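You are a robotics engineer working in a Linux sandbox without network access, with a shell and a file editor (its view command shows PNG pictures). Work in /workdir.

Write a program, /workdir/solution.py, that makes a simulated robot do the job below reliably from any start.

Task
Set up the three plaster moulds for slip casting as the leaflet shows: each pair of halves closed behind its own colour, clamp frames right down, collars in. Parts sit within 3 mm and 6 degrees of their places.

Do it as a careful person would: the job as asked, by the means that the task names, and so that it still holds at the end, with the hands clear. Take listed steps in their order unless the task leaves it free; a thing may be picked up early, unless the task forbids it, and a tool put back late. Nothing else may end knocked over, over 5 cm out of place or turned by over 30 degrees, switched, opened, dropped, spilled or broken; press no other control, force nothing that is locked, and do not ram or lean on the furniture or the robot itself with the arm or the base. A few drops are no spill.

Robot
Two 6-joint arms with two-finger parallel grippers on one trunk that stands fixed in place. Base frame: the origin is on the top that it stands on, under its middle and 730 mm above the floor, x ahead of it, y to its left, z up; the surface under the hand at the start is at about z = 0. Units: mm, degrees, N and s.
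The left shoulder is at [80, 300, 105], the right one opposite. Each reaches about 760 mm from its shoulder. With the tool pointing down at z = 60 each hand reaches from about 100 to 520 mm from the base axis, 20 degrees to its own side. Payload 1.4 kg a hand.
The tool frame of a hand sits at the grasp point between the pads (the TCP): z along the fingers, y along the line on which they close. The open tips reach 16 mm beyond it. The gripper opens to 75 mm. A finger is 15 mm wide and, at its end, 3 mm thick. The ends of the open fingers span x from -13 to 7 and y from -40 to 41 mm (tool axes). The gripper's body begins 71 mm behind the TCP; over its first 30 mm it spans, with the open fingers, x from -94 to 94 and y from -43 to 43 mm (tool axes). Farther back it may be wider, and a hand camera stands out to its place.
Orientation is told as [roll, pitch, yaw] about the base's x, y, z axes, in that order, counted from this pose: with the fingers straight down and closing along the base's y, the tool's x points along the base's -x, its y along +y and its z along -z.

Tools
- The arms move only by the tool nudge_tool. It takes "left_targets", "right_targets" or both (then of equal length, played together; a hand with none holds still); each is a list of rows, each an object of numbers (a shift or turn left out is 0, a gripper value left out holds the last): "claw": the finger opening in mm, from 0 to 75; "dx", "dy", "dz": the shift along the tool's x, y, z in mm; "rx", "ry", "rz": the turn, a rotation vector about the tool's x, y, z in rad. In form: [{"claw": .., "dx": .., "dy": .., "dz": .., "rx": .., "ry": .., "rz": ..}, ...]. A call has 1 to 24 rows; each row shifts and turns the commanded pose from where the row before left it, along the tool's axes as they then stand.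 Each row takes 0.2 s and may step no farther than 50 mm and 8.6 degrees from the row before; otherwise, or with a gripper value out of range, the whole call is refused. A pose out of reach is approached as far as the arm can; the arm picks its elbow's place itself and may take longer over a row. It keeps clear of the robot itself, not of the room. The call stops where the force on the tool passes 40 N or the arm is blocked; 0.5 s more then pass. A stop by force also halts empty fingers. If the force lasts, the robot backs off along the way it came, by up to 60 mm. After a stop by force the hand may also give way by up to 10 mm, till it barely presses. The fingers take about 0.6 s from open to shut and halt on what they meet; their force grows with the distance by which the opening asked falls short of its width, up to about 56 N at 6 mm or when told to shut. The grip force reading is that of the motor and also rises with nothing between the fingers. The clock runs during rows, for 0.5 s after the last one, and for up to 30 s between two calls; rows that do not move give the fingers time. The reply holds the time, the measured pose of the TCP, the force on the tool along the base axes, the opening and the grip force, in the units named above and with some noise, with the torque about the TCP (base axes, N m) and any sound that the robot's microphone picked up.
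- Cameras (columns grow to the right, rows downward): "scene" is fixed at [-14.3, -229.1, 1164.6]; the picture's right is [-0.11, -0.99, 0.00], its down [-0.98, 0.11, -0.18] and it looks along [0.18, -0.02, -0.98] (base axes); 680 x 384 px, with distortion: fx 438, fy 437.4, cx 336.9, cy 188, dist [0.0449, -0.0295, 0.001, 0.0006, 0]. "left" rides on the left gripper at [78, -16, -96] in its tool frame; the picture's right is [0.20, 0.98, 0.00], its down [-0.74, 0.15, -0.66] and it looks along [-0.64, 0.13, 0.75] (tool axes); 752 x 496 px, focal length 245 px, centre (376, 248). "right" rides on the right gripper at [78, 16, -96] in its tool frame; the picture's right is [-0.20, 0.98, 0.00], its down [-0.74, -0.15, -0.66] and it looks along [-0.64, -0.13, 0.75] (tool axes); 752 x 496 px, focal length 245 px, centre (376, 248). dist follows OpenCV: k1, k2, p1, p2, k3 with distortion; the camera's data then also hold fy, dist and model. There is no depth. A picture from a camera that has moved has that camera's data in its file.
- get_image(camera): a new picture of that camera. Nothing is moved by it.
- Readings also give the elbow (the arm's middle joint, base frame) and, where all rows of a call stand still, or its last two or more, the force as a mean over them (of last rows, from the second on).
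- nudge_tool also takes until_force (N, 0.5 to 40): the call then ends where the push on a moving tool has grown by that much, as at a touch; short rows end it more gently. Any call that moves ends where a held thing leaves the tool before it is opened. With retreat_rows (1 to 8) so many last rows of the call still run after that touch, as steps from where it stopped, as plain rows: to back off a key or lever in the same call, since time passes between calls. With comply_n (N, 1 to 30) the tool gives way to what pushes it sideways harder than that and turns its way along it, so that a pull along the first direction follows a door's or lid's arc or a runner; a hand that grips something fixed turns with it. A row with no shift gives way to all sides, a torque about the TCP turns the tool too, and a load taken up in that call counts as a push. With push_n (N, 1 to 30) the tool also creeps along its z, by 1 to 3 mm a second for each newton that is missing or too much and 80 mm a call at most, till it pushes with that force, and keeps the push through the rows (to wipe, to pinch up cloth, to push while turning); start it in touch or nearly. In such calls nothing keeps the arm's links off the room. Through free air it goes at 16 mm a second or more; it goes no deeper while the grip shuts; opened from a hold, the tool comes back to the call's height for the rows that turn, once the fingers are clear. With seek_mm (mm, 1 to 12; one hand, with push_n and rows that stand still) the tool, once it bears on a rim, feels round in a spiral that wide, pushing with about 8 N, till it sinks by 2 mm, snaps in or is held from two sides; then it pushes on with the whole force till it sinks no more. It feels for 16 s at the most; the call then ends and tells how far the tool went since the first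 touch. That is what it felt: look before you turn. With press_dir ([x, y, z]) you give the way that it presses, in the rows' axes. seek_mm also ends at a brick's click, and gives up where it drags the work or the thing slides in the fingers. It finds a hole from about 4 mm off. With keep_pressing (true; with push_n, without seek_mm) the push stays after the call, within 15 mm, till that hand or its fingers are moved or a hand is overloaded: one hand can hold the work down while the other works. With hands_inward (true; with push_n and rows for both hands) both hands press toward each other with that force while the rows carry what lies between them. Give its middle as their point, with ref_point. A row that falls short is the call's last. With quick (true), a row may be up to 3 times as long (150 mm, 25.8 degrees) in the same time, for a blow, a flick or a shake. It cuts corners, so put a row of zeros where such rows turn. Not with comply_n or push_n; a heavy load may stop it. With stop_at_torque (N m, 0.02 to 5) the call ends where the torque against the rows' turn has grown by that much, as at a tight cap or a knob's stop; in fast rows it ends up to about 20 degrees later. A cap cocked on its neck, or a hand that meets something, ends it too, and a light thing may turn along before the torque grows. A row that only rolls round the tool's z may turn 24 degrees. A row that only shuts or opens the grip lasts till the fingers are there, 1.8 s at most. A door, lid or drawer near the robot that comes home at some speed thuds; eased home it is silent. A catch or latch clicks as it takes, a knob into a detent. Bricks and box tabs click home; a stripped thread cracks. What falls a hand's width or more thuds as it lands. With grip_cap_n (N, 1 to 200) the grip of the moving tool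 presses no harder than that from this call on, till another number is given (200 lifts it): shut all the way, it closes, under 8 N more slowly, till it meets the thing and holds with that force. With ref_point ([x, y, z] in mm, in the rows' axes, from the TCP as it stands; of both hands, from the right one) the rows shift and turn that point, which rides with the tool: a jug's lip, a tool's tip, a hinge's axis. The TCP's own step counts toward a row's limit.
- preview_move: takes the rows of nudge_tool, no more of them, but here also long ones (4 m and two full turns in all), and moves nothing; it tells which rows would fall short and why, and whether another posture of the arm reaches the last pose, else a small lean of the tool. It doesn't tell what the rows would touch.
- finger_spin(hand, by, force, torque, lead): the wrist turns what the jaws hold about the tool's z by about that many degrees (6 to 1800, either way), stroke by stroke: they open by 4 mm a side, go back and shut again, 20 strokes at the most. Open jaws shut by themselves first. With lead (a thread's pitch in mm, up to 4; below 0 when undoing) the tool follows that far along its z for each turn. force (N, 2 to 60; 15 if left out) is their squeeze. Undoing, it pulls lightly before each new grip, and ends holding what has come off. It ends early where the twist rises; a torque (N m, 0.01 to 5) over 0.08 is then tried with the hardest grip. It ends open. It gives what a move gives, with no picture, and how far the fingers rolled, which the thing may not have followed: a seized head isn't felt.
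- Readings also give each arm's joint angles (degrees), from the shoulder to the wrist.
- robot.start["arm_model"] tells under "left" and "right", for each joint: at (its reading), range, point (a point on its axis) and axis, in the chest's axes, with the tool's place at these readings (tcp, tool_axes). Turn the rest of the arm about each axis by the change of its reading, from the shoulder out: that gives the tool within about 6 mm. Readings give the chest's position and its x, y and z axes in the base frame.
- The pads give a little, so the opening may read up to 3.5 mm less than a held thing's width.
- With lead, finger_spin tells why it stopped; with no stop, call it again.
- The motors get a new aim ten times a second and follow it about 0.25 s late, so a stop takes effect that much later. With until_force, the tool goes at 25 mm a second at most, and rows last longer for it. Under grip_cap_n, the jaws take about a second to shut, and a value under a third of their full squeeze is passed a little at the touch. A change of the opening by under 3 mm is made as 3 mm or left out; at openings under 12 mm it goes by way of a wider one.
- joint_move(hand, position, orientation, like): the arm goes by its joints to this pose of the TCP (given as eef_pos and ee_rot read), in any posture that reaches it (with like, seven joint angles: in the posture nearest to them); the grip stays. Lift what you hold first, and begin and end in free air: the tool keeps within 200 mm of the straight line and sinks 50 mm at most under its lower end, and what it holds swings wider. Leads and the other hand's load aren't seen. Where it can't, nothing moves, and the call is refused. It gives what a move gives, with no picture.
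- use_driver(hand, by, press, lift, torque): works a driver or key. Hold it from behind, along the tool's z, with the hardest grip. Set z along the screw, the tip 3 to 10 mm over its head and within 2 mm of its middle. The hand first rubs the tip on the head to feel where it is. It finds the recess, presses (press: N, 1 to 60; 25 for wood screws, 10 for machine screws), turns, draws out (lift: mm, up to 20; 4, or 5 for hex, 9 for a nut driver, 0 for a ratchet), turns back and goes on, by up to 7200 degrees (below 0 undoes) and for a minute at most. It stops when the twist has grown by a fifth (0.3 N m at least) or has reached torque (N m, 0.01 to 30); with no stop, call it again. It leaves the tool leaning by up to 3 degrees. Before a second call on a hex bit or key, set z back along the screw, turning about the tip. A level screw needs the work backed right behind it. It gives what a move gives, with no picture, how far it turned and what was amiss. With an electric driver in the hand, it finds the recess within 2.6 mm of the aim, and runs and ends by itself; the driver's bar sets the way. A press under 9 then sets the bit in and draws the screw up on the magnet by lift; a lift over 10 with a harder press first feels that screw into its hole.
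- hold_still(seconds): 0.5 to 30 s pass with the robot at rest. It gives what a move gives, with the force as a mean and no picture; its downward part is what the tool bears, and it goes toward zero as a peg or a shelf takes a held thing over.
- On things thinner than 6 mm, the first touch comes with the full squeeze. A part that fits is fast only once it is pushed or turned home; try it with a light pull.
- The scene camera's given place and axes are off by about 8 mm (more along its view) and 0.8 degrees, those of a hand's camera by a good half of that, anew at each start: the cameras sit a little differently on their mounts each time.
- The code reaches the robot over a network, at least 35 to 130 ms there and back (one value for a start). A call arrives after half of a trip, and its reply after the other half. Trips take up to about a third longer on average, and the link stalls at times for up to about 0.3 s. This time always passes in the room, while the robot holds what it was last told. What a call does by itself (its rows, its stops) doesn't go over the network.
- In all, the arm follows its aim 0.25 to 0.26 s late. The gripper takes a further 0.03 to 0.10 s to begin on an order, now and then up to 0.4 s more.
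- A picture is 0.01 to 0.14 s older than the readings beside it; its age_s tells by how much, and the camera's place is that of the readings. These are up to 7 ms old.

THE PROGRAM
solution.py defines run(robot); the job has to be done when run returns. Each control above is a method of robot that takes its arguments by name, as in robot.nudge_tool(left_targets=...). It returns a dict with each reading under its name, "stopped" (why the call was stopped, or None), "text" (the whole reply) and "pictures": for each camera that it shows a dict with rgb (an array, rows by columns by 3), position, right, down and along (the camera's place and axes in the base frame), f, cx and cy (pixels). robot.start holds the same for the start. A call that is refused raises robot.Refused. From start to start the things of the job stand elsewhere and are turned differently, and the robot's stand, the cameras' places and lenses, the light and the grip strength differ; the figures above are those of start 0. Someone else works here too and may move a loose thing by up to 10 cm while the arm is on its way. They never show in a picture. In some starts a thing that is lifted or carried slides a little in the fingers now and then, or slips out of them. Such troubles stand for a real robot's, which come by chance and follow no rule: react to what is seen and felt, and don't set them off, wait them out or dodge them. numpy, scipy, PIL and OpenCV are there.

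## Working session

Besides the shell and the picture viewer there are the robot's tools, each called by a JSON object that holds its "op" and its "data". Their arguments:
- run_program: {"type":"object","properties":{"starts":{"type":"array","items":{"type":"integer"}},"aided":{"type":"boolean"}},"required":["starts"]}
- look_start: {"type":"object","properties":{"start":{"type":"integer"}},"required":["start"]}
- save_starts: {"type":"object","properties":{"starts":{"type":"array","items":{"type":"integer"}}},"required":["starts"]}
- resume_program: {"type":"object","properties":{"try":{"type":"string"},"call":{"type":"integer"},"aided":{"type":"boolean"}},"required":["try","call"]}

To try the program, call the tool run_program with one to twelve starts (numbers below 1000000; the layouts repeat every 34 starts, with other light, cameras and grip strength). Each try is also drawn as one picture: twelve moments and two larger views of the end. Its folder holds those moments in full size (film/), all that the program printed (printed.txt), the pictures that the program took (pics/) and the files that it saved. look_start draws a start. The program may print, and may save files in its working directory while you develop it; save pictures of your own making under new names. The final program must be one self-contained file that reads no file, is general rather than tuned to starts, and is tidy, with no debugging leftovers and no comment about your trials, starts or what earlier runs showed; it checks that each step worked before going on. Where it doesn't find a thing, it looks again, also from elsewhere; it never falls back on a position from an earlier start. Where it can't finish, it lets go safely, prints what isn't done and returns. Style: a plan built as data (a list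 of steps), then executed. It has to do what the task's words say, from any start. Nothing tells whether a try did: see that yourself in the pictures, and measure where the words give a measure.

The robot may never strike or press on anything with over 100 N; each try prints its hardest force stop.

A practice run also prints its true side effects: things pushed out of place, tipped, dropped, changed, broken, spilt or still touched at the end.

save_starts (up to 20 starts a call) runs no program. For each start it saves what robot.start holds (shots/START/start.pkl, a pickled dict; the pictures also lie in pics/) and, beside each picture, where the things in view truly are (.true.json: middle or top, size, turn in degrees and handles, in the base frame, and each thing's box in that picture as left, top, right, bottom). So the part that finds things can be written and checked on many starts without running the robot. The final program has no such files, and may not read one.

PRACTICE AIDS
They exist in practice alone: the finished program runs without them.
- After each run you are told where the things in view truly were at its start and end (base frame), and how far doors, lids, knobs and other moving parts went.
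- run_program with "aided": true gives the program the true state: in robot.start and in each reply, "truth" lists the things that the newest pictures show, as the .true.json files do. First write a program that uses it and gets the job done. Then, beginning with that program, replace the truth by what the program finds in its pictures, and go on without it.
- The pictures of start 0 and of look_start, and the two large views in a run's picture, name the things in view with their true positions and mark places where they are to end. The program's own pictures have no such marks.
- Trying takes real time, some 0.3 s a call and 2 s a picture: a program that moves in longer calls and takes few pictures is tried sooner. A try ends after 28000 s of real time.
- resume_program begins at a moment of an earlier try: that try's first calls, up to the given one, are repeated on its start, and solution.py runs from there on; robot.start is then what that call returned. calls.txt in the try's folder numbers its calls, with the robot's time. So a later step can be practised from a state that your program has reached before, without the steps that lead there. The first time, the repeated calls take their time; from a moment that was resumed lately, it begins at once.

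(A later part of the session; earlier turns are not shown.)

```bash
cd /workdir && cat src/i_hands.py
```

```text
# ---------------------------------------------------------------- picking and placing

class Trouble(Exception):
    """A move did not go as meant."""


class NoWay(Trouble):
    """A move was not begun, since something is in the way."""


SURVEY = [(0, 300, 205, 14, 0), (0, 170, 200, 14, 0), (45, 170, 200, 14, 0), (90, 170, 200, 14, 0),
          (45, 280, 205, 14, 0), (45, 260, 205, 14, 110), (-10, 280, 205, 14, 70), (-40, 280, 205, 14, 0),
          (-45, 170, 200, 14, 0), (-90, 170, 200, 14, 0), (-45, 230, 205, 14, -110)]
PARKED = (45, 270, 205, 14, 0)
SQUEEZES = (30, 56)
AT_BITE = pose(BITE)


def slack(across, height, tilt, yaw):
    return np.array([across, across, height, tilt * DEG, tilt * DEG, yaw * DEG])


class Load:
    """A thing in the fingers. It may swing between the pads and now and then slides, but stays flat against them."""
    DISTRUST = 6                      # picture after picture has the same faults

    def __init__(self, thing, move, held):
        self.thing, self.move, self.pose, self.width = thing, move, held, move.grip.width
        self.doubt, self.origin = self.play(1), thing.pose @ move.twin
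        self.misses = 0               # how often in a row it did not show as it should

    def about_bite(self, doubt):
        arm = lever(self.pose[:3, 3] - BITE)
        return arm @ doubt @ arm.T

    def play(self, scale):
        return self.about_bite(spread((scale, 0.4, scale), (0.5, 1.5 * scale, 0.5)))

    def follow(self, view, things):
        """Mends its pose in the tool's axes by a picture."""
        shape, axes, seen = self.thing.shape, in_axes(view.mount), inv(view.mount) @ self.pose
        near, own = in_front(view, shape, view.camera @ seen, things), axes @ self.doubt @ axes.T
        fit = fit_shape(view, shape, seen, (seen, self.DISTRUST * np.linalg.inv(own)), near, (3, 2, 2))
        if fit.support < 0.72:
            slid = max((track(view, shape, seen, axes @ self.play(scale) @ axes.T, near) for scale in (1.5, 4)),
                       key=lambda f: f.support)
            if slid.support > max(0.55, 1.25 * fit.support):
                fit, own = slid, axes @ self.play(1.5) @ axes.T
                log("== SLID", show(offset(self.pose, view.mount @ fit.seen)))  #DEV
        log("load", round(fit.support, 2), show(offset(self.pose, view.mount @ fit.seen)))  #DEV
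        self.misses = 0 if fit.support > 0.5 else self.misses + 1
        if not self.misses:
            self.pose = view.mount @ fit.seen
            self.doubt = axes.T @ np.linalg.inv(np.linalg.inv(own) + fit.info / self.DISTRUST) @ axes
        self.doubt = self.doubt + self.about_bite(spread((0.07, 0.04, 0.07), (0.07, 0.7, 0.07)))


class Hands:
    """Moves the arms, one at a time, by what their cameras see."""

    def __init__(self, robot):
        self.arms = [Arm(robot, hand) for hand in HANDS]
        self.world = World(self.arms)
        self.sight = Sight(robot, self.world)
        self.arm = self.load = self.aimed = None

    def go(self, path, **options):
        stopped = drive({self.arm: path}, **options)
        if self.load and self.arm.opening < self.load.width - 9:
            thing, thing.pose = self.load.thing, self.world.tool(self.arm) @ self.load.pose
            self.load = self.aimed = None
            thing.lose()
            raise Trouble(f"the {thing.shape.name} slipped out")
        if stopped:
            raise Trouble(f"the {self.arm.hand} arm was stopped: {stopped}")

    def travel(self, goal, **options):
        """Takes the working arm to a posture, around whatever is in the way."""
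        arm, other = sorted(self.arms, key=lambda arm: arm is not self.arm)
        points = hand_points(round(arm.opening / 5) * 5)
        if self.load:
            points = np.vstack([points, apply(self.load.pose, shape_points(self.load.thing.shape))])
        paths = transits(self.world, Terrain(self.sight, (), other), arm, goal, points, 0 if self.load else 120)
        path = next((path for path in paths if "would meet" not in arm.preview(path, options.get("claw"))), None)
        if path is None:
            raise NoWay("there is no free way")
        log("travel", arm.hand, [arm.linkage.tool(q)[:3, 3].round() for q in path])  #DEV
        self.go([q for q in path for _ in range(2)], stride=32 if self.load else 45, **options)

    def permits(self, arm, tool, opening):
        """Whether the arm can take a pose without meeting the robot's own body; if not, it shuns that pose."""
        q = self.world.posture(arm, shifted(tool, -7 * Z))
        path = [*(aloft(arm.linkage, end, 200, 0) for end in (arm.aim, q)), aloft(arm.linkage, q, 120), q]
        text = arm.preview(path, min(75, opening))
        if "body" in text and "last pose" in text:
            log("== shun", arm.hand, tool[:3, 3].round())  #DEV
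            arm.shunned.append((tool, np.inf))
            return False
        return True

    def use(self, arm):
        """Makes an arm the working one, and parks the other."""
        if self.arm not in (None, arm):
            self.travel(lookout(self.arm.linkage, *PARKED), claw=75)
        self.arm = arm

    def survey(self):
        """Both cameras look over their halves of the table, and visit its middle at different times."""
        views = []
        for stands in zip(SURVEY, SURVEY[:1] + SURVEY[:0:-1]):
            paths = {arm: [lookout(arm.linkage, *stand)] for arm, stand in zip(self.arms, stands)}
            if not views:
                for arm, path in paths.items():
                    path.insert(0, np.r_[arm.q[0], path[0][1:5], arm.q[5]])
            drive(paths, claw=75, rest=2)
            views += [self.sight.snap(arm) for arm in self.arms]
        drive({arm: [lookout(arm.linkage, *PARKED)] for arm in self.arms})
        return views

    def views_of(self, spot, count, *first):
        """Looks at a spot from several sides, one by one."""
        stands = viewpoints(self.world, Terrain(self.sight), spot, count, [self.arm] if self.load else self.arms)
        for arm, q in sorted(stands, key=lambda stand: stand[0] is not self.arm):
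            with contextlib.suppress(NoWay):
                self.use(arm)
                self.travel(q, claw=None if self.load else 75, rest=2)
                yield self.look(*first)

    def look(self, *first):
        """Takes a picture with the working hand; gives it with the fits of the things in it."""
        view, hiders = self.sight.snap(self.arm), []
        if self.load:
            self.load.follow(view, self.world.things)
            hiders = [(self.load.thing.shape, inv(view.mount) @ self.load.pose)]
        for bed in self.world.things:
            if bed.shape is BED_SHAPE and any(thing is bed or thing.rides_on(bed) for thing in first):
                self.world.loosen(bed, self.sight.sway(bed))
        fits = self.sight.follow(view, first, hiders)
        for shape, seen in hiders:
            view.free &= ~view.painted(shape.corners, seen, 3)
        if self.load and self.load.misses == 3:
            raise Trouble(f"what the fingers hold does not look like the {self.load.thing.shape.name}")
        return view, fits

    @property
    def frame(self):
        """What the hand is steered by: its load, or else the point between its fingertips."""
        return self.load.pose if self.load else AT_BITE

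    def error(self, goal):
        return offset(self.world.tool(self.arm) @ self.frame, goal)

    def height(self, goal):
        return -self.error(goal)[2]

    def steer(self, goal, within, drag=0.0, stride=12, rest=3, **options):
        """A short, straight move to the goal. With a drag, the wrist aims that far past it, to overcome friction."""
        tool = self.world.tool(self.arm)
        q, start = self.world.posture(self.arm, goal, self.frame, within), tool @ self.frame
        if self.arm.linkage.room(q) < -2 * DEG or np.abs(q - self.arm.q).max() > 45 * DEG:
            raise Trouble("the goal is out of reach")
        slopes = lever(start[:3, 3] - tool[:3, 3]) @ self.arm.linkage.jacobian(q)
        q[3:] += np.linalg.solve(slopes[[0, 1, 5], 3:], drag * unit((goal - start)[:3, 3] * (1, 1, 0)))
        path = [q]
        if norm(goal[:3, 3] - start[:3, 3]) > 30:
            path.insert(0, self.world.posture(self.arm, stepped(start, offset(start, goal) / 2), self.frame))
        log("steer", show(offset(start, goal)), ((q - self.arm.link) / DEG).round(2), drag or "")  #DEV
        self.go(path, stride=stride, rest=rest, **options)

    def align(self, goal, within, watched, tries=4):
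        """Steers and looks until the hand is at the goal, which is worked out anew after each look."""
        for _ in range(tries):
            if (np.abs(self.error(goal())) < within).all():
                break
            self.steer(goal(), within)
            self.look(*watched)
        log("aligned", show(self.error(goal())))  #DEV
        return (np.abs(self.error(goal())) < 2.5 * within).all()

    def rise(self, by, **options):
        """Draws the hand up along its pads, as far as the wrist allows."""
        tool = self.world.tool(self.arm)
        path = [self.world.posture(self.arm, raised(tool, height)) for height in np.linspace(0, by, 5)[1:]]
        path = [q for q in path if self.arm.linkage.room(q) > DEG and np.abs(q - self.arm.q).max() < 45 * DEG]
        if len(path) < 4:
            path.append(aloft(self.arm.linkage, path[-1] if path else self.arm.link, tool[2, 3] + by))
        self.go(path, stride=15, **options)

    def back_off(self):
        """Draws the hand up from wherever a move went wrong, and shuns the pose that it was making for."""
        if self.aimed is not None:
            self.arm.shunned.append((self.aimed, 2.5))
            self.aimed = None
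        with contextlib.suppress(Trouble):
            if self.arm and self.world.tool(self.arm)[2, 3] < 150:
                self.rise(45)

    def confirm(self, thing, doubt):
        """Looks whether a thing is still there, though it may have been shifted by so much."""
        self.world.loosen(thing, doubt)
        view, fits = self.look(thing)
        if thing in fits:
            near = in_front(view, thing.shape, thing.pose, set(self.world.things) - {thing})
            likeness = 1 if thing.shape is BED_SHAPE else view.likeness(thing.shape, fits[thing], near)
            log("confirm", fits[thing].support, likeness)  #DEV
            if fits[thing].support < 0.45 or likeness < 0.1:
                thing.lose()
                self.aimed = None
                raise Trouble(f"the {thing.shape.name} is not where it was")

    def straddle(self, thing, tool_in_thing, width):
        """Brings the open fingers down on both sides of a thing."""
        def goal(height=0.0):
            return raised(thing.pose @ tool_in_thing, height) @ AT_BITE

        def clear():
            return ((apply(thing.pose, thing.shape.outline) - goal()[:3, 3]) @ upward(goal())).max() + 10

        high, self.aimed = goal(clear() + 45), thing.pose @ tool_in_thing
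        q = self.world.posture(self.arm, high, AT_BITE)
        if self.arm.linkage.room(q) < 3 * DEG or norm(offset(self.world.tool(self.arm, q) @ AT_BITE, high)) > 1:
            q = aloft(self.arm.linkage, self.world.posture(self.arm, goal(), AT_BITE), high[2, 3] + 8)
        self.travel(q, claw=min(75, width + SLACK), rest=2)
        self.confirm(thing, spread((4, 4, 0.2), (0.2, 0.2, 4)))
        self.steer(goal(clear() + 6), None, stride=20)
        self.confirm(thing, spread((1.5, 1.5, 0.2), (0.2, 0.2, 1.5)))
        if not self.align(lambda: goal(clear() + 6), slack(2.5, 6, 3, 3), [thing], 3):
            raise Trouble(f"the fingers can't be brought over the {thing.shape.name}")
        self.steer(goal(1), None)
        self.confirm(thing, spread((1, 1, 0.2), (0.2, 0.2, 1)))
        within = slack(0.9, 2, 2, 1.2) if len(thing.shape.parts) > 1 else slack(1.4, 1.6, 3, 2.5)
        if not self.align(goal, within, [thing], 3):
            raise Trouble(f"the fingers don't get down beside the {thing.shape.name}")

    def grasp(self, thing, move):
        """Takes hold of a thing; the fingers' opening tells whether they have it, and whether a pair is closed."""
        self.use(move.arm)
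        grip = move.grip
        self.straddle(thing, move.twin @ grip.pose, grip.width)
        bite, meant = inv(thing.pose @ move.twin) @ self.world.tool(self.arm) @ AT_BITE, grip.pose @ AT_BITE
        across = meant[:3, 1].round()
        bite = shifted(bite, across * (across @ (meant - bite)[:3, 3]))
        for squeeze in SQUEEZES:
            self.go([self.arm.link], claw=0, rest=4, free=False, grip_cap_n=squeeze)
            excess = self.arm.opening - grip.width
            log("closed", self.arm.opening, show(in_axes(meant) @ offset(meant, bite)))  #DEV
            if -6 < excess < (9 if grip.askew else 0.3 if grip.width > 40 else 2.5):
                if excess < 0.3:
                    bite[:3, :3] = aligning(bite[:3, 1], across) @ bite[:3, :3]
                self.load, thing.absent = Load(thing, move, AT_BITE @ inv(bite)), True
                return
        self.let_go(grip.width)
        thing.lose()
        raise Trouble(f"the {thing.shape.name} was not gripped well")

    def lift(self):
        self.rise(28, rest=2)
        self.look()

    def let_go(self, width):
        self.load = None
        self.go([], free=False)
        self.go([self.arm.link], claw=min(75, width + SLACK), rest=3, free=False)

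    def release(self, place, doubt, base=None):
        """Opens the fingers, draws back and looks whether the thing has come to rest where it should."""
        thing, tool = self.load.thing, self.world.tool(self.arm)
        self.world.put(thing, place, doubt, base)
        self.let_go(self.load.width)
        self.rise(apply(thing.pose, thing.shape.outline)[:, 2].max() - apply(tool, BITE)[2] + 25, rest=2)
        self.aimed = None
        self.confirm(thing, spread(0.1, 0.1))

    def bring(self, goal, height):
        """Carries the load to some height over the goal."""
        self.aimed = goal @ inv(self.frame)
        self.travel(self.world.posture(self.arm, shifted(goal, height * Z), self.frame), rest=2)

    def press(self, goal, watched, drag=0.0):
        """Aims the load at a goal that it may not get to; the arm's own give makes the push."""
        self.steer(goal, slack(0.5, 1, 2.5, 1), drag, stride=5, free=False)
        self.look(*watched)

    def set_down(self, goal):
        """Stands the load on level ground."""
        self.bring(goal, 22)
        self.look()
        self.align(lambda: shifted(goal, 7 * Z), slack(5, 3, 2, 6), (), 2)
        goal = shifted(goal, -self.error(goal)[:3] * (1, 1, 0))
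        for push in (2.5, 5):
            self.press(shifted(goal, -push * Z), ())
            if self.height(goal) < 1.2:
                break
        thing = self.load.thing
        self.release(self.world.tool(self.arm) @ self.load.pose, spread((1.5, 1.5, 2), 2.5))
        self.world.put(thing, *self.sight.seat(thing.shape, thing.pose))

    def lay_down(self):
        """Lowers the load where it is, until it touches, and lets it go."""
        held = self.world.tool(self.arm) @ self.load.pose
        drops = np.linspace(0, apply(held, self.load.thing.shape.outline)[:, 2].min() + 10, 6)[1:]
        drive({self.arm: [self.world.posture(self.arm, shifted(held, -drop * Z), self.frame) for drop in drops]},
              free=False, until_force=10)
        self.let_go(self.load.width)
        self.rise(70)

    def arc(self):
        """The load's step as the shoulder alone lowers it by a millimetre, and the shoulder's turn for that."""
        arm = self.world.tool(self.arm)[:3, :3] @ self.frame[:3, 3]
        slope = lever(arm) @ self.arm.linkage.jacobian(self.arm.q)[:, 1]
        return slope / -slope[2], 1 / -slope[2]

    def poise(self, goal, watched, tilt, highest):
        """Holds the load a little over the goal, just where the shoulder alone would lower it there."""
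        def over():
            height = self.height(goal())
            return stepped(goal(), -self.arc()[0] * (height if 1.5 < height < highest else (1.5 + highest) / 2))

        self.align(over, slack(0.55, 1.4, tilt, 0.8), watched, 5)

    def dip(self, by, watched):
        """Lowers the load by the shoulder alone: the other joints stay at rest, so that it does not stray."""
        q = self.arm.link
        q[1] += by * self.arc()[1]
        log("dip", round(by, 1))  #DEV
        self.go([q], stride=4, rest=2, free=False)
        self.look(*watched)

    def land(self, goal, within, watched):
        """Stands the load on its foot; where it comes down too far off, lifts it and tries again."""
        for attempt in range(5):
            log("landing", attempt, show(in_axes(goal()) @ self.error(goal())))  #DEV
            if (np.abs(self.error(goal())) < slack(within, 1.3, 2.5, 1.5) * (1 + max(0, attempt - 1) / 4)).all():
                return
            if attempt < 4:
                self.poise(goal, watched, 1.5, 4.5)
                self.dip(self.height(goal()) + 2.5, watched)
                if self.height(goal()) > 1.2:
                    self.dip(self.height(goal()) + 4, watched)
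        raise Trouble(f"the {self.load.thing.shape.name} does not come down in its place")

    def sink(self, goal, depth, watched):
        """Lowers the load step by step. On the rim it is dragged toward its goal; further down it is pushed harder."""
        self.dip(self.height(goal()) - depth + 5.5, watched)
        before, stuck = depth - 1.5, 0
        for _ in range(10):
            height = self.height(goal())
            stuck, before = stuck + 1 if height > before - 1 else 0, height
            log("sinking", stuck, show(self.error(goal())))  #DEV
            if height < 1 + 0.8 * stuck and height < depth / 2:
                return True
            if stuck > 2:
                break
            if height > depth - 3:
                self.press(goal() @ pose((height - 3 - 2 * stuck) * Z), watched, 2 * stuck)
            else:
                self.press(goal() @ pose((max(height - 8, -2.5) - 3 * stuck) * Z), watched)
        return False

    def insert(self, goal, depth, watched):
        """Lowers the load into or over what takes it; where it lands on the rim, tries again a little to the side."""
        bed = watched[0]
        for aside in (0 * X, 0 * X, X, -X, Y, -Y):
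            self.poise(lambda: goal() @ pose(0.8 * aside + depth * Z), watched, 2, 6)
            on_bed = inv(bed.pose) @ goal() @ pose(0.8 * aside)
            if self.sink(lambda: bed.pose @ on_bed, depth, watched):
                return True
        return False
```

```bash
cd /workdir && cat src/j_job.py
```

```text
# ---------------------------------------------------------------- the job

SEARCHED = [np.array([x, y, 20.0]) for x in (60, 230, 400) for y in range(-500, 501, 200)]
LEVEL = np.array([1, 1, 0, 0, 0, 1])
NUDGED = spread((2, 2, 0.1), (0.05, 0.05, 0.7))     # how far the bed may have gone since it was last seen


class Job:
    PATIENCE = 12                     # troubles without getting any further, before it gives up

    def __init__(self, robot, stages):
        self.hands, self.stages = Hands(robot), stages
        self.world, self.sight = self.hands.world, self.hands.sight
        self.done, self.placed, self.doubted = set(), {}, set()
        self.redone = dict.fromkeys(POCKETS, 0)
        self.chance = np.random.default_rng(0)

    @property
    def bed(self):
        return next((thing for thing in self.world.things if thing.shape is BED_SHAPE), None)

    def step(self, stage, colour):
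        return next((s for steps in self.stages for s in steps if (s.stage, s.colour) == (stage, colour)), None)

    def mould(self, colour):
        return [thing for step, thing in self.placed.items() if step.colour == colour]

    def loose(self):
        return [thing for thing in self.world.things if thing.shape.radius < 100 and not thing.absent
                and thing not in self.placed.values()]

    def strays(self):
        """The loose things that lie on the bed, the topmost first."""
        back, bounds = inv(self.bed.pose), np.ptp(BED_SHAPE.outline[:, :2], axis=0) / 2 + 5
        return sorted((t for t in self.loose() if (np.abs(apply(back, t.centre) - BED_SHAPE.centre)[:2] < bounds).all()),
                      key=lambda t: -t.centre[2])

    def misfit(self, step, thing, place=None):
        """How a thing lies against the step's place, in the bed's axes."""
        seen = inv(self.bed.pose) @ (thing.pose if place is None else place)
        errors = np.array([offset(step.place, seen @ twin) for twin in thing.shape.twins])
        return errors[np.abs(errors[:, 5]).argmin()] * (1, 1, 1, 1, 1, thing.shape is not COLLAR_SHAPE)

    def sits(self, step, thing, leeway=0.0):
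        """Whether a thing is in the step's place; a half may still have some way to go."""
        error = self.misfit(step, thing)
        return not thing.lost and norm(error[:2]) < 2.7 + 2 * bool(step.gap) + leeway and -4 < error[2] < 2.6 + leeway \
            and max(norm(error[3:5]), abs(error[5])) < (4.5 + leeway) * DEG

    def base(self, step):
        """What the step's part comes to stand on."""
        stage = "foot" if step.gap else step.fits
        return self.placed.get(self.step(stage, step.colour), self.bed)

    def rocks(self, colour):
        """Whether a load in that pocket may tip the bed over the board's edge, one way or the other."""
        depth = on_board(self.sight.board.pose, apply(self.bed.pose, POCKETS[colour] * X))
        return depth > -10 if angle(self.bed.pose[:3, 2], Z) > 1.5 * DEG else depth < 10

    def goal(self, step):
        """The step's place, lined up with the part that it has to fit."""
        other = self.step(step.fits, step.colour)
        shift = step.follows * LEVEL * self.misfit(other, self.placed[other]) if other else np.zeros(6)
        return self.bed.pose @ stepped(step.place, shift) @ pose(-step.gap * X)

    def take_stock(self):
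        views = self.hands.survey()
        self.sight.settle(views)
        self.sight.take_stock(views)
        self.sight.cloth = self.sight.clutter(views)
        log_scene(self)  #DEV

    def search(self, shape, near=None):
        """Looks for a thing of that shape: first around a place where it was, then all over the table."""
        spots = [(spot + self.chance.uniform(-50, 50, 3) * (1, 1, 0), 2) for spot in SEARCHED]
        if near is not None:
            spots = [(np.r_[near[:2], 20], 5), *sorted(spots, key=lambda spot: norm(spot[0] - near))]
        views, wanted = [], self.sight.missing()[shape]
        for spot, count in spots:
            for i, (view, _) in enumerate(self.hands.views_of(spot, count)):
                views = views[-11:] + [view]
                if len(views) > 1:
                    self.sight.take_stock(views, POSSIBLE if len(views) > 3 else SURE, True, i in (2, 4))
                if self.sight.missing().get(shape, 0) < wanted:
                    log_scene(self)  #DEV
                    return
        raise Trouble(f"a {shape.name} is nowhere to be seen")

    def recover(self, thing):
        """Looks for a thing that has left its place; it may have knocked against what stood near."""
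        log("== LOST", thing.shape.name, thing.centre.round())  #DEV
        riders = {rider: inv(thing.pose) @ rider.pose for rider in self.placed.values() if thing is self.bed}
        for rider in riders:
            rider.absent = True
        for other in self.loose():
            if norm((other.centre - thing.centre)[:2]) < 120:
                self.world.loosen(other, spread((3, 3, 0.2), (0.2, 0.2, 4)))
        self.doubted.update(step.colour for step, part in self.placed.items()
                            if part in riders or norm((part.centre - thing.centre)[:2]) < 130)
        self.search(thing.shape, thing.centre)
        for rider, place in riders.items():
            self.world.put(rider, thing.pose @ place, spread((1, 1, 0.2), (0.2, 0.2, 1.5)), rider.base)

    def join(self, step):
        """From now on, the two halves of a mould count as one thing."""
        halves = {s: self.placed.pop(s) for s in list(self.placed) if s.colour == step.colour and s.gap}
        middle = LEVEL * np.mean([self.misfit(*half) for half in halves.items()], 0)
        self.world.things = [thing for thing in self.world.things if thing not in halves.values()]
        self.world.add(step.shape, self.bed.pose @ stepped(step.place, middle), spread((1, 1, 0.3), 0.5),
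                       self.base(step))

    def split(self, pair):
        """A pair that did not close or has come apart counts as two halves again; the right one has to be set anew."""
        colour = pair.shape.patches[0][0]
        log("== SPLIT", colour)  #DEV
        self.world.things.remove(pair)
        for step in (self.step("left half", colour), self.step("right half", colour)):
            place = pair.pose @ pose(turn=step.place[:3, :3]) @ pose(-X)
            self.placed[step] = self.world.add(step.shape, place, spread((2, 2, 0.5), (0.5, 0.5, 3)), self.base(step))
        self.undo(step)
        self.doubted.add(colour)

    def undo(self, step):
        """Strikes off a step, and the later ones of the same mould."""
        log("== UNDO", step)  #DEV
        order = [other for steps in self.stages for other in steps if other.colour == step.colour]
        for other in order[order.index(step):]:
            if self.placed.pop(other, None) or not other.gap:
                self.done.discard(other)

    def inspect(self, colour):
        """Looks at a mould from two sides, and strikes off the steps whose parts are not in their places."""
        spot = apply(self.bed.pose, (POCKETS[colour], 0, 50))
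        things = self.mould(colour) + [thing for thing in self.strays() if norm((thing.centre - spot)[:2]) < 50]
        uppers = [thing for thing in things if thing.shape is not FOOT_SHAPE] or things
        plays = {thing: step.play for step, thing in self.placed.items()}
        self.world.loosen(self.bed, NUDGED)
        for thing in uppers:
            play = min(1.5, plays.get(thing, np.inf) / 3)
            self.world.loosen(thing, spread((play, play, 0.8), (0.5, 0.5, 1.3 * play)))
        looks = [fits for _, fits in self.hands.views_of(spot, 2, self.bed, *uppers)]
        if not looks:
            raise Trouble(f"the {colour} mould can't be looked at")
        for thing in uppers:
            if max((fits[thing].support for fits in looks if thing in fits), default=1) < 0.45:
                thing.lose()
        self.doubted.discard(colour)
        for step, thing in list(self.placed.items()):
            if step.colour == colour: log("== SEEN", step, show(self.misfit(step, thing)), [round(f[thing].support, 2) for f in looks if thing in f])  #DEV
            if thing in uppers and step in self.done and not self.sits(step, thing, 0.3 * min(self.redone[colour], 3)):
                self.redone[colour] += 1
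                self.undo(step)

    def choose(self, steps):
        """The cheapest next move for any of the steps, with its thing and its step; or one that clears the way."""
        strays, shapes, options = self.strays(), [step.shape for step in steps], []
        wanted = [thing for thing in strays or self.loose() if thing.shape in shapes]
        blocking = [thing for thing in strays if thing not in wanted
                    or sum(norm((thing.centre - other.centre)[:2]) < 60 for other in strays) > 1]
        for thing in () if blocking else wanted:
            router = Router(self.sight, thing)
            for step in (step for step in steps if step.shape is thing.shape):
                goal = self.bed.pose @ step.place
                options.append((router.route(goal, ending(router, step, goal, self.mould(step.colour))), thing, step))
        if not any(move for move, _, _ in options):
            blocking = blocking[:1] or [thing for thing in self.loose() if any(
                0 < norm(thing.centre - other.centre) < 100 for other in wanted)]
            options = [(Router(self.sight, thing).removal(), thing, None) for thing in blocking]
        if not any(move for move, _, _ in options):
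            raise Trouble(f"there is no way to do the {steps[0]}")
        move, thing, step = min((option for option in options if option[0]),
                                key=lambda option: option[0].cost + 6 * (bool(option[2]) and self.rocks(option[2].colour)))
        ends = thing.pose @ move.twin @ move.grip.pose, move.goal @ move.grip.pose
        if all(self.hands.permits(move.arm, tool, move.grip.width + SLACK) for tool in ends):
            return move, thing, step
        return self.choose(steps)

    def do(self, move, thing, step):
        hands, bed = self.hands, self.bed
        log("== DO", step or thing.shape.name, move.arm.hand, move.final, round(move.cost, 1), thing.centre.round(), round(angle(move.grip.pose[:3, 2], -Z) / DEG), move.grip.askew); log_scene(self, 0)  #DEV
        hands.grasp(thing, move)
        if not move.final:
            hands.lift()
            return hands.set_down(move.goal)
        side = min(thing.shape.twins, key=lambda twin: norm(offset(bed.pose @ step.place @ twin, move.goal)[3:]))
        watched = [bed, *self.mould(step.colour)]

        def goal():
            return self.goal(step) @ side

        if (np.abs(hands.error(goal())) < slack(6, 6, 10, 10)).all():
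            hands.look(*watched)
        else:
            hands.lift()
            hands.bring(goal() @ pose(-step.slide * X), max(step.depth + 16, 22))
            hands.confirm(bed, NUDGED)
            if step.slide:
                hands.align(lambda: goal() @ pose((-step.slide / 3, 0, 3.5)), slack(2, 2, 2, 2), watched, 1)
        self.doubted.add(step.colour)
        if not step.depth:
            hands.land(goal, 1.4 if step.gap else 1.0, watched)
        elif not hands.insert(goal, step.depth, watched):
            if step.shape is FRAME_SHAPE:
                self.undo(self.step(step.fits, step.colour))
            raise Trouble(f"the {step} does not go in")
        base = self.base(step)
        self.world.loosen(bed, NUDGED / 8)
        for part in watched[1:]:
            if part.shape is not FOOT_SHAPE and part.base.shape is FOOT_SHAPE:
                self.world.loosen(part, spread((1, 1, 0.05), (0.05, 0.05, 1)))
        aside, play = np.clip(-in_axes(goal()) @ hands.error(goal()), -step.play, step.play), min(1, step.play * 0.7)
        hands.release(goal() @ stepped(np.eye(4), LEVEL * aside), spread((play, play, 1.2), (1, 1, 1.5)), base)
        log("== RESULT", step, show(self.misfit(step, thing)), [show(self.misfit(s, t)) for s, t in self.placed.items() if t in watched[2:]])  #DEV
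        self.done.add(step)
        self.placed[step] = thing
        if all(self.sits(other, part) for other, part in self.placed.items() if other.colour == step.colour):
            self.doubted.discard(step.colour)
            seated = bed.pose @ stepped(step.place, LEVEL * self.misfit(step, thing))
            self.world.put(thing, seated, spread((0.8 * play, 0.8 * play, 0.3), (0.3, 0.3, 1.2)), base)

    def put_away(self):
        """Sets the load down on free ground, or else where it came from; it has to be made out afresh there."""
        load = self.hands.load
        load.thing.pose = self.world.tool(self.hands.arm) @ load.pose
        place = Router(self.sight, load.thing).refuge(load.move)
        log("== PUT AWAY", place is not None and place[:3, 3].round())  #DEV
        self.hands.set_down(load.origin if place is None else place)
        if not self.bed.lost:
            load.thing.lose()

    def advance(self, steps):
        """Puts right what a trouble has left, or else does the next thing toward these steps."""
        for thing in self.loose():
            if thing.misses > 2:
                thing.lose()
        for pair in [thing for thing in self.world.things if thing.lost and len(thing.shape.parts) > 1]:
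            self.split(pair)
        lost = [thing for thing in self.world.things if thing.lost]
        unseen = [step.shape for step in steps if step.shape in self.sight.missing()]
        if not self.bed:
            self.search(BED_SHAPE)
        elif self.bed.lost:
            self.recover(self.bed)
        elif self.hands.load:
            self.put_away()
        elif self.doubted:
            self.inspect(min(self.doubted))
        elif lost:
            self.recover(lost[0])
        elif unseen:
            self.search(unseen[0])
        elif not steps[0].shape:
            self.inspect(steps[0].colour)
            self.done.update(steps[:self.open_steps() == steps])
        else:
            if len(steps[0].shape.parts) > 1 and all(thing.shape is not steps[0].shape for thing in self.world.things):
                self.join(steps[0])
            self.do(*self.choose(steps))

    def open_steps(self):
        """What is left of the first stage that is not done."""
        return next(filter(None, ([step for step in steps if step not in self.done] for steps in self.stages)), [])

    def run(self):
        self.take_stock()
        troubles = furthest = 0
        while (self.open_steps() or self.doubted) and troubles < self.PATIENCE:
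            before = len(self.done)
            try:
                self.advance(self.open_steps())
                troubles += len(self.done) < before
            except Trouble as trouble:
                log("== TROUBLE", trouble); log_scene(self, 0)  #DEV
                troubles += 1
                self.hands.back_off()
            if len(self.done) > furthest:
                troubles, furthest = 0, len(self.done)
        self.finish()

    def finish(self):
        """Leaves the hands empty and clear, and tells what is not done."""
        for action in (self.put_away, self.hands.lay_down):
            with contextlib.suppress(Trouble):
                if self.hands.load:
                    action()
        with contextlib.suppress(Trouble):
            self.hands.use(None)
        undone = [str(step) for stage in self.stages for step in stage
                  if step not in self.done or step in self.placed and not self.sits(step, self.placed[step], 0.3)]
        undone += [f"a new look at the {colour} mould" for colour in sorted(self.doubted)]
        print(f"Not done: {', '.join(undone)}." if undone else "All three moulds are set up.")


def run(robot):
    Job(robot, leaflet_steps()).run()
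```

```bash
cd /workdir && cat src/d_arm.py src/e_world.py
```

```text
# ---------------------------------------------------------------- the arms

JOINTS = [0, 1, 3, 4, 5, 6]
ZERO = np.array([0, 0, 0, 0, 90, 0]) * DEG
LEAST_REVERSAL = np.array([0.1, 0.15, 0.15, 0.1, 0.12, 0.3]) * DEG
SHYNESS = np.array([0, 0, 0, 0.08, 0.12, 0.08]) * DEG     # a wrist joint that turns back had better fall short


def turns(axis, angles):
    """Rotation matrices about one of the base axes, for an array of angles."""
    c, s = np.cos(angles), np.sin(angles)
    i, j = (axis + 1) % 3, (axis + 2) % 3
    matrices = np.zeros(np.shape(angles) + (3, 3))
    matrices[..., axis, axis] = 1
    matrices[..., i, i], matrices[..., j, j], matrices[..., j, i], matrices[..., i, j] = c, c, s, -s
    return matrices


class Linkage:
    """An arm's geometry. Its joints: swing, shoulder, elbow, wrist pitch, wrist tilt and roll."""

    def __init__(self, model, chest):
        points, axes = np.array(model["point"])[JOINTS] + chest, np.array(model["axis"])[JOINTS]
        tool = np.array(model["tool_axes"]).T
        mirror = np.sign(axes[0, 2])
        self.signs = np.array([mirror, 1, 1, 1, mirror, mirror])
        q = self.joints(model["at"])
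        self.limits = np.sort((np.array(model["range"])[JOINTS].T * DEG - ZERO) * self.signs, axis=0)
        self.base = points[0] * (1, 1, 0)
        flat = (points - self.base) @ turns(2, q[0])
        self.shoulder = flat[1] * (1, 0, 1)
        pitches = turns(1, np.cumsum(q[1:4]))
        self.links = [(flat[i + 2] - flat[i + 1]) @ pitches[i] * keep
                      for i, keep in enumerate([(0, 0, 1), (1, 0, 1), (0, 0, 1)])]
        wrist = self.base + turns(2, q[0]) @ (self.shoulder + sum(p @ link for p, link in zip(pitches, self.links)))
        self.tip = (np.array(model["tcp"]) + chest - wrist) @ tool * (1, 0, 1)

    def joints(self, reading):
        return (np.array(reading)[JOINTS] * DEG - ZERO) * self.signs

    def chain(self, q):
        """The shoulder, elbow and two wrist points, and the tool's pose; q may hold many postures."""
        swing = turns(2, q[..., 0])
        points = [self.base + swing @ self.shoulder]
        for i, link in enumerate(self.links):
            frame = swing @ turns(1, q[..., 1:i + 2].sum(-1))
            points.append(points[-1] + frame @ link)
        tool = np.zeros(q.shape[:-1] + (4, 4))
        tool[..., :3, :3] = frame @ turns(0, q[..., 4]) @ turns(2, q[..., 5])
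        tool[..., :3, 3], tool[..., 3, 3] = points[-1] + tool[..., :3, :3] @ self.tip, 1
        return np.stack(points, -2), tool

    def tool(self, q):
        return self.chain(q)[1]

    def jacobian(self, q):
        """The tool's step for a turn of each joint."""
        points, tool = self.chain(q)
        swing = turns(2, q[0])
        axes = np.array([Z, swing[:, 1], swing[:, 1], swing[:, 1], swing @ turns(1, q[1:4].sum())[:, 0], tool[:3, 2]])
        return np.vstack([np.cross(axes, tool[:3, 3] - np.vstack([self.base, points, points[-1]])).T, axes.T])

    def solve(self, tool):
        """The posture for a pose of the tool (or many); not a number where it is too far."""
        turn = tool[..., :3, :3]
        wrist = tool[..., :3, 3] - turn @ self.tip - self.base
        swing = np.arctan2(wrist[..., 1], wrist[..., 0])
        rest = turns(2, -swing) @ turn
        pitch = np.arctan2(rest[..., 0, 2], rest[..., 2, 2]) % (2 * math.pi)
        upper, fore, last = (norm(link) for link in self.links)
        out = np.hypot(wrist[..., 0], wrist[..., 1]) - last * np.sin(pitch) - self.shoulder[0]
        up = wrist[..., 2] - last * np.cos(pitch) - self.shoulder[2]
        with np.errstate(invalid="ignore"):
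            bend = np.arccos((out ** 2 + up ** 2 - upper ** 2 - fore ** 2) / (2 * upper * fore))
        shoulder = np.arctan2(out, up) - np.arctan2(fore * np.sin(bend), upper + fore * np.cos(bend))
        elbow = bend - math.atan2(self.links[1][0], self.links[1][2])
        return np.stack([swing, shoulder, elbow, pitch - shoulder - elbow, np.arcsin(-rest[..., 1, 2].clip(-1, 1)),
                         np.arctan2(rest[..., 1, 0], rest[..., 1, 1])], -1)

    def room(self, q):
        """How far a posture stays from the ends of the joints; below zero where it can't be taken."""
        return np.nan_to_num(np.minimum(q - self.limits[0], self.limits[1] - q).min(-1), nan=-1.0)


def as_rows(tools):
    return [dict(zip(("dx", "dy", "dz", "rx", "ry", "rz"), map(float, offset(np.eye(4), inv(a) @ b))))
            for a, b in zip(tools, tools[1:])]


class Arm:
    """Drives one arm by postures, and makes up for the friction that leaves each joint short of its aim."""

    def __init__(self, robot, hand):
        self.robot, self.hand = robot, hand
        self.linkage = Linkage(robot.start["arm_model"][hand], np.array(robot.start["chest position"]))
        self.q = self.linkage.joints(robot.start[f"{hand}_joint angles"])
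        self.lash, self.heading, self.play = np.zeros(6), np.zeros(6), np.full(6, 0.1 * DEG)
        self.read(robot.start)
        self.aim, self.shunned = self.q.copy(), []
        self.friction = np.array([0.27, 0.97, 0.84, 0.56, 0.62, 0.52]) * DEG
        self.doubt = np.diag(np.repeat([0.6, 0.08], 6) * DEG) ** 2
        picture = Picture(robot.start["pictures"][hand])
        self.mount = find_mount(picture, hand, self.opening, inv(self.linkage.tool(self.q)) @ picture.camera)
        self.gains = find_gains(picture)

    def read(self, reply):
        self.opening, self.force, place, rpy, angles = (reply[f"{self.hand}_{name}"] for name in (
            "grip_width", "contact_force", "eef_pos", "ee_rot", "joint angles"))
        tool = pose(place, Rotation.from_euler("xyz", rpy, degrees=True).as_matrix() @ TOOL_DOWN)
        q = self.linkage.joints(angles)
        weights = np.array([1, 1, 1, 1 / DEG, 1 / DEG, 1 / DEG]) ** 2
        slopes = self.linkage.jacobian(q)
        q += np.linalg.solve(slopes.T * weights @ slopes + np.eye(6) / DEG ** 2,
                             slopes.T * weights @ offset(self.linkage.tool(q), tool))
        self.reach(q)

    def reach(self, q):
        """Notes a new posture, and on which side of its play it leaves each joint."""
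        self.lash, self.q = np.clip(self.lash + (q - self.q) / self.play, -1, 1), q

    @property
    def link(self):
        """The posture of the links, which trail their motors by the play."""
        return self.q - self.play * self.lash

    def burden(self, q):
        """By how much each joint's friction is scaled in a posture: the shoulder's grows with the reach."""
        reach = norm((self.linkage.chain(q)[0][-1] - self.linkage.base)[:2])
        return np.array([1, max(0.35, reach / 330), 1, 1, 1, 1])

    def rows(self, path, stride):
        """The rows that lead the links through the postures; the slack is taken up before the first leg.

        Without any postures, the rows ease off, so that the arm presses on nothing.
        """
        aims, q = [self.aim], self.link
        if not path:
            aims, self.heading = list(np.linspace(self.aim, self.within(self.q), 3)), np.zeros(6)
        for goal in path:
            turning = (goal - q) * self.heading < 0
            moves = np.abs(goal - q) > np.where(turning, LEAST_REVERSAL, 0.03 * DEG)
            self.heading = np.where(moves, np.sign(goal - q), self.heading)
            lead = self.friction * self.burden(goal) + self.play - SHYNESS * turning
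            lead = np.where(moves, lead * self.heading, aims[-1] - q)
            goal = np.where(moves, goal, q)
            if len(aims) == 1 and 0.4 * DEG < np.abs(q + lead - aims[-1]).max() < 4 * DEG:
                aims.append(self.within(q + 0.15 * (aims[-1] - q) + 0.85 * lead))
            start, end = aims[-1], self.within(goal + lead)
            count = 1
            while True:
                leg = np.linspace(start, end, count + 1)
                tools = self.linkage.tool(leg)
                steps = np.array([offset(a, b) for a, b in zip(tools, tools[1:])])
                excess = max(np.linalg.norm(steps[:, :3], axis=1).max() / stride,
                             np.linalg.norm(steps[:, 3:], axis=1).max() / (8.3 * DEG))
                if excess <= 1:
                    break
                count = max(count + 1, math.ceil(count * excess))
            aims.extend(leg[1:])
            q = goal
        self.aim = aims[-1].copy()
        return as_rows(self.linkage.tool(np.array(aims)))

    def preview(self, path, claw=None):
        """What the robot says of a path of postures, without moving."""
        knots, count = [self.aim, *path], 24 // len(path)
        legs = [np.linspace(a, b, count, endpoint=False) for a, b in zip(knots, knots[1:])]
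        rows = as_rows(self.linkage.tool(np.vstack([*legs, path[-1]])))
        if claw is not None:
            rows[0]["claw"] = float(claw)
        text = self.robot.preview_move(**{f"{self.hand}_targets": rows})["text"]
        if "short" in text: log("preview", text[:300])  #DEV
        return text

    def within(self, q):
        return np.clip(q, self.linkage.limits[0] + 1.5 * DEG, self.linkage.limits[1] - 1.5 * DEG)

    def learn(self, before, settled, free):
        """After a move in free air, mends the idea of the aim and of the friction by how far each joint trails."""
        travel, linkage, burden = np.abs(self.q - before), self.linkage, self.burden(self.q)
        carry = np.eye(12)
        carry[:6, :6] = np.linalg.solve(linkage.jacobian(self.q), lever(
            linkage.tool(self.q)[:3, 3] - linkage.tool(before)[:3, 3]) @ linkage.jacobian(before))
        self.doubt = carry @ self.doubt @ carry.T + np.diag(np.repeat([1, 0.02], 6)) * DEG ** 2 * (
            0.001 + 0.015 * travel.sum())
        for joint, heading in enumerate(self.heading if free else ()):
            behind, band = self.aim[joint] - self.q[joint], self.friction[joint] * burden[joint]
            if travel[joint] < 0.25 * DEG or self.lash[joint] * heading <= 0:
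                heading = np.sign(behind)
                if abs(behind) < band:
                    continue
            slope, surprise = np.kron([1, heading * burden[joint]], np.eye(6)[joint]), behind - heading * band
            noise = (0.1 * DEG + min(0.1 * DEG if settled else 0.3 * DEG, 0.02 * travel[joint])) ** 2
            self.doubt[joint, joint] += max(0, surprise ** 2 / 4 - noise - slope @ self.doubt @ slope)
            gain = self.doubt @ slope / (slope @ self.doubt @ slope + noise)
            self.aim -= gain[:6] * surprise
            self.friction += gain[6:] * surprise
            self.doubt -= np.outer(gain, slope @ self.doubt)


def drive(paths, stride=45, claw=None, rest=0, free=True, **options):
    """Plays paths of postures, one for each arm given, at once; tells why the move was stopped, if it was."""
    before = {arm: arm.q for arm in paths}
    rows = {arm: arm.rows(path, stride) for arm, path in paths.items()}
    count = max(1, max(map(len, rows.values())) + rest)
    for own in rows.values():
        own.extend({} for _ in range(count - len(own)))
        if claw is not None:
            own[0]["claw"] = float(claw)
    robot = next(iter(paths)).robot
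    for first in range(0, count, 24):
        targets = {f"{arm.hand}_targets": own[first:first + 24] for arm, own in rows.items()}
        try:
            reply = robot.nudge_tool(**targets, **options)
        except robot.Refused as refusal:
            reply = {**robot.hold_still(seconds=0.5), "stopped": f"refused ({refusal})"}
        stopped = reply["stopped"] or ("out of reach" if "out of reach" in reply["text"] else None)
        if stopped:
            break
    for arm, path in paths.items():
        for passed in path[:-1]:
            arm.reach(passed)
        arm.read(reply)
        arm.behind = arm.aim - arm.q  #DEV
        if stopped:
            arm.aim, arm.heading = arm.q.copy(), np.zeros(6)
            arm.doubt[:6, :6] += np.eye(6) * (0.7 * DEG) ** 2
        arm.learn(before[arm], rest > 2, free and rest > 1 and not stopped and norm(arm.force) < 8)
    log_drive(paths, count, reply)  #DEV
    return stopped


# ---------------------------------------------------------------- where the hands and the things truly are

def spread(place, turn):
    """A pose's covariance from its standard deviations in mm and in degrees."""
    return np.diag(np.r_[np.broadcast_to(place, 3), np.broadcast_to(turn, 3) * DEG] ** 2)


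def in_axes(frame):
    """Maps a step in the outer axes to the same step in the frame's axes."""
    return np.kron(np.eye(2), frame[:3, :3].T)


# An arm's errors: joint offsets, joint play, its stand, its hand, and a rest that changes with the posture.
ERROR_MEANS = np.array([np.array([0, 0.5, 0, 0, 0, 0]) * DEG, np.array([0.1, 0.05, 0, 0.1, 0.12, 0.15]) * DEG,
                        [0, 0, 0, 0, -0.8 * DEG, 0], [-1.5, 0, 0, 0, 0, 0], np.zeros(6)])
ERROR_SIGMAS = np.array([np.array([0.8, 0.8, 2.2, 3, 1.5, 1.5]) * DEG, np.array([5, 5, 3, 15, 10, 25]) * DEG / 100,
                         [10, 3, 6, 0.4 * DEG, 0.9 * DEG, 0.3 * DEG], [1.5, 1.5, 3, *[0.3 * DEG] * 3],
                         [1.2, 1.2, 1.2, *[0.4 * DEG] * 3]])


@dataclass(eq=False)
class Thing:
    shape: Shape
    pose: np.ndarray
    slot: np.ndarray          # its rows in the world's covariance
    base: object = None       # the thing that it rides on
    absent: bool = False      # it is not at that pose any more
    lost: bool = False        # and it has to be looked for
    misses: int = 0           # how often in a row it did not show where it should

    @property
    def centre(self):
        return apply(self.pose, self.shape.centre)

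    def lose(self):
        self.absent = self.lost = True

    def rides_on(self, other):
        return self.base is not None and (self.base is other or self.base.rides_on(other))


class World:
    """A Kalman filter over the errors of both arms and the poses of all things."""

    def __init__(self, arms):
        self.arms, self.things = arms, []
        self.errors = {arm.hand: ERROR_MEANS.copy() for arm in arms}
        self.slots = {arm.hand: i * 30 + np.arange(30) for i, arm in enumerate(arms)}
        self.last_postures = {arm.hand: arm.q for arm in arms}
        self.covariance = np.diag(np.tile(ERROR_SIGMAS.ravel() ** 2, len(arms)))

    def add(self, shape, place, doubt, base=None):
        size = len(self.covariance)
        self.covariance = np.pad(self.covariance, (0, 6))
        self.things.append(Thing(shape, place, size + np.arange(6)))
        self.put(self.things[-1], place, doubt, base)
        return self.things[-1]

    def put(self, thing, place, doubt, base=None):
        """Gives a thing a new pose, whose doubt is its own or comes on top of that of the thing that it rides on."""
        thing.pose, thing.base, thing.absent, thing.lost, thing.misses = place, base, False, False, 0
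        self.covariance[thing.slot], self.covariance[:, thing.slot] = 0, 0
        if base:
            arm = lever(place[:3, 3] - base.pose[:3, 3])
            self.covariance[thing.slot] = arm @ self.covariance[base.slot]
            self.covariance[:, thing.slot] = self.covariance[:, base.slot] @ arm.T
        self.covariance[np.ix_(thing.slot, thing.slot)] += doubt

    def loosen(self, thing, doubt):
        """Allows that a thing has been moved, with all that rides on it."""
        things = [thing, *(other for other in self.things if other.rides_on(thing))]
        rows = np.concatenate([other.slot for other in things])
        spreading = np.vstack([lever(other.pose[:3, 3] - thing.pose[:3, 3]) for other in things])
        self.covariance[np.ix_(rows, rows)] += spreading @ doubt @ spreading.T

    def tool(self, arm, q=None):
        """The tool's true pose now, or in another posture with the play in its middle."""
        offsets, play, stand, hand, rest = self.errors[arm.hand]
        plain = arm.linkage.tool((arm.q - play * arm.lash if q is None else q) + offsets)
        return stepped(plain, lever(plain[:3, 3] - arm.linkage.base) @ stand + in_axes(plain).T @ hand + rest)

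    def camera(self, arm):
        return self.tool(arm) @ arm.mount

    def posture(self, arm, goal, frame=np.eye(4), slack=None):
        """The posture that truly brings a frame that rides on the tool to the goal.

        Given some slack, the big joints, which move by jerks, stay at rest where the others will do.
        """
        offsets = self.errors[arm.hand][0]
        fresh = arm.linkage.solve(goal @ inv(frame)) - offsets
        tries = [] if slack is None else [(arm.link, [3, 4, 5]), (arm.link, [1, 3, 4, 5])]
        weights = np.ones(6) if slack is None else 1 / slack
        for q, joints in [*tries, (fresh if np.isfinite(fresh).all() else arm.link, list(range(6)))]:
            q = q.copy()
            for _ in range(5):
                tool = self.tool(arm, q)
                error = weights * offset(tool @ frame, goal)
                slopes = weights[:, None] * (lever(tool[:3, :3] @ frame[:3, 3]) @ arm.linkage.jacobian(q + offsets))
                q[joints] += np.linalg.lstsq(slopes[:, joints], error, rcond=None)[0].clip(-0.3, 0.3)
            if np.abs(error).max() < 0.75 and arm.linkage.room(q) > 2 * DEG:
                break
        return q

    def advance(self, arm):
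        """Lets the part of the arm's error that can't be foreseen fade as the arm moves."""
        travel = np.abs(arm.q - self.last_postures[arm.hand])
        self.last_postures[arm.hand] = arm.q
        kept, rows = math.exp(-travel.sum() / (40 * DEG) - 0.004), self.slots[arm.hand][24:]
        self.errors[arm.hand][4] *= kept
        self.covariance[rows] *= kept
        self.covariance[:, rows] *= kept
        loose = arm.linkage.jacobian(arm.q) * np.minimum(travel + 0.03 * DEG, 0.6 * ERROR_MEANS[1])
        self.covariance[np.ix_(rows, rows)] += (1 - kept ** 2) * np.diag(ERROR_SIGMAS[4] ** 2) + loose @ loose.T

    def sight(self, arm, thing):
        """The thing's expected pose in the camera, its slopes against the filter's state, and its covariance."""
        tool, joints = self.tool(arm), arm.linkage.jacobian(arm.q)
        own = np.hstack([joints, -joints * arm.lash, lever(tool[:3, 3] - arm.linkage.base), in_axes(tool).T, np.eye(6)])
        camera = tool @ arm.mount
        slopes = np.zeros((6, len(self.covariance)))
        slopes[:, thing.slot] = in_axes(camera)
        slopes[:, self.slots[arm.hand]] = -in_axes(camera) @ lever(thing.pose[:3, 3] - tool[:3, 3]) @ own
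        seen = inv(camera) @ thing.pose
        blur = spread(0.1 + norm(seen[:3, 3]) ** 2 / 150000, 0.15 if thing.shape.radius > 100 else 0.5)
        return seen, slopes, slopes @ self.covariance @ slopes.T + blur

    def observe(self, arm, thing, fit):
        """Takes in a fit; one that the filter would not have believed counts less."""
        seen, slopes, doubt = self.sight(arm, thing)
        pull = fit.pull - fit.info @ offset(fit.seen, seen)
        force = np.linalg.solve(np.eye(6) + fit.info @ doubt, pull)
        doubt = doubt * max(1.0, force @ doubt @ force / 25)
        gain = self.covariance @ slopes.T @ np.linalg.inv(np.eye(6) + fit.info @ doubt)
        change = gain @ pull
        self.covariance -= gain @ fit.info @ slopes @ self.covariance
        self.covariance = (self.covariance + self.covariance.T) / 2
        for other in self.arms:
            self.errors[other.hand] += change[self.slots[other.hand]].reshape(5, 6)
            other.play = self.errors[other.hand][1].clip(0.03 * DEG, DEG)
        for other in self.things:
            other.pose = stepped(other.pose, change[other.slot])
```

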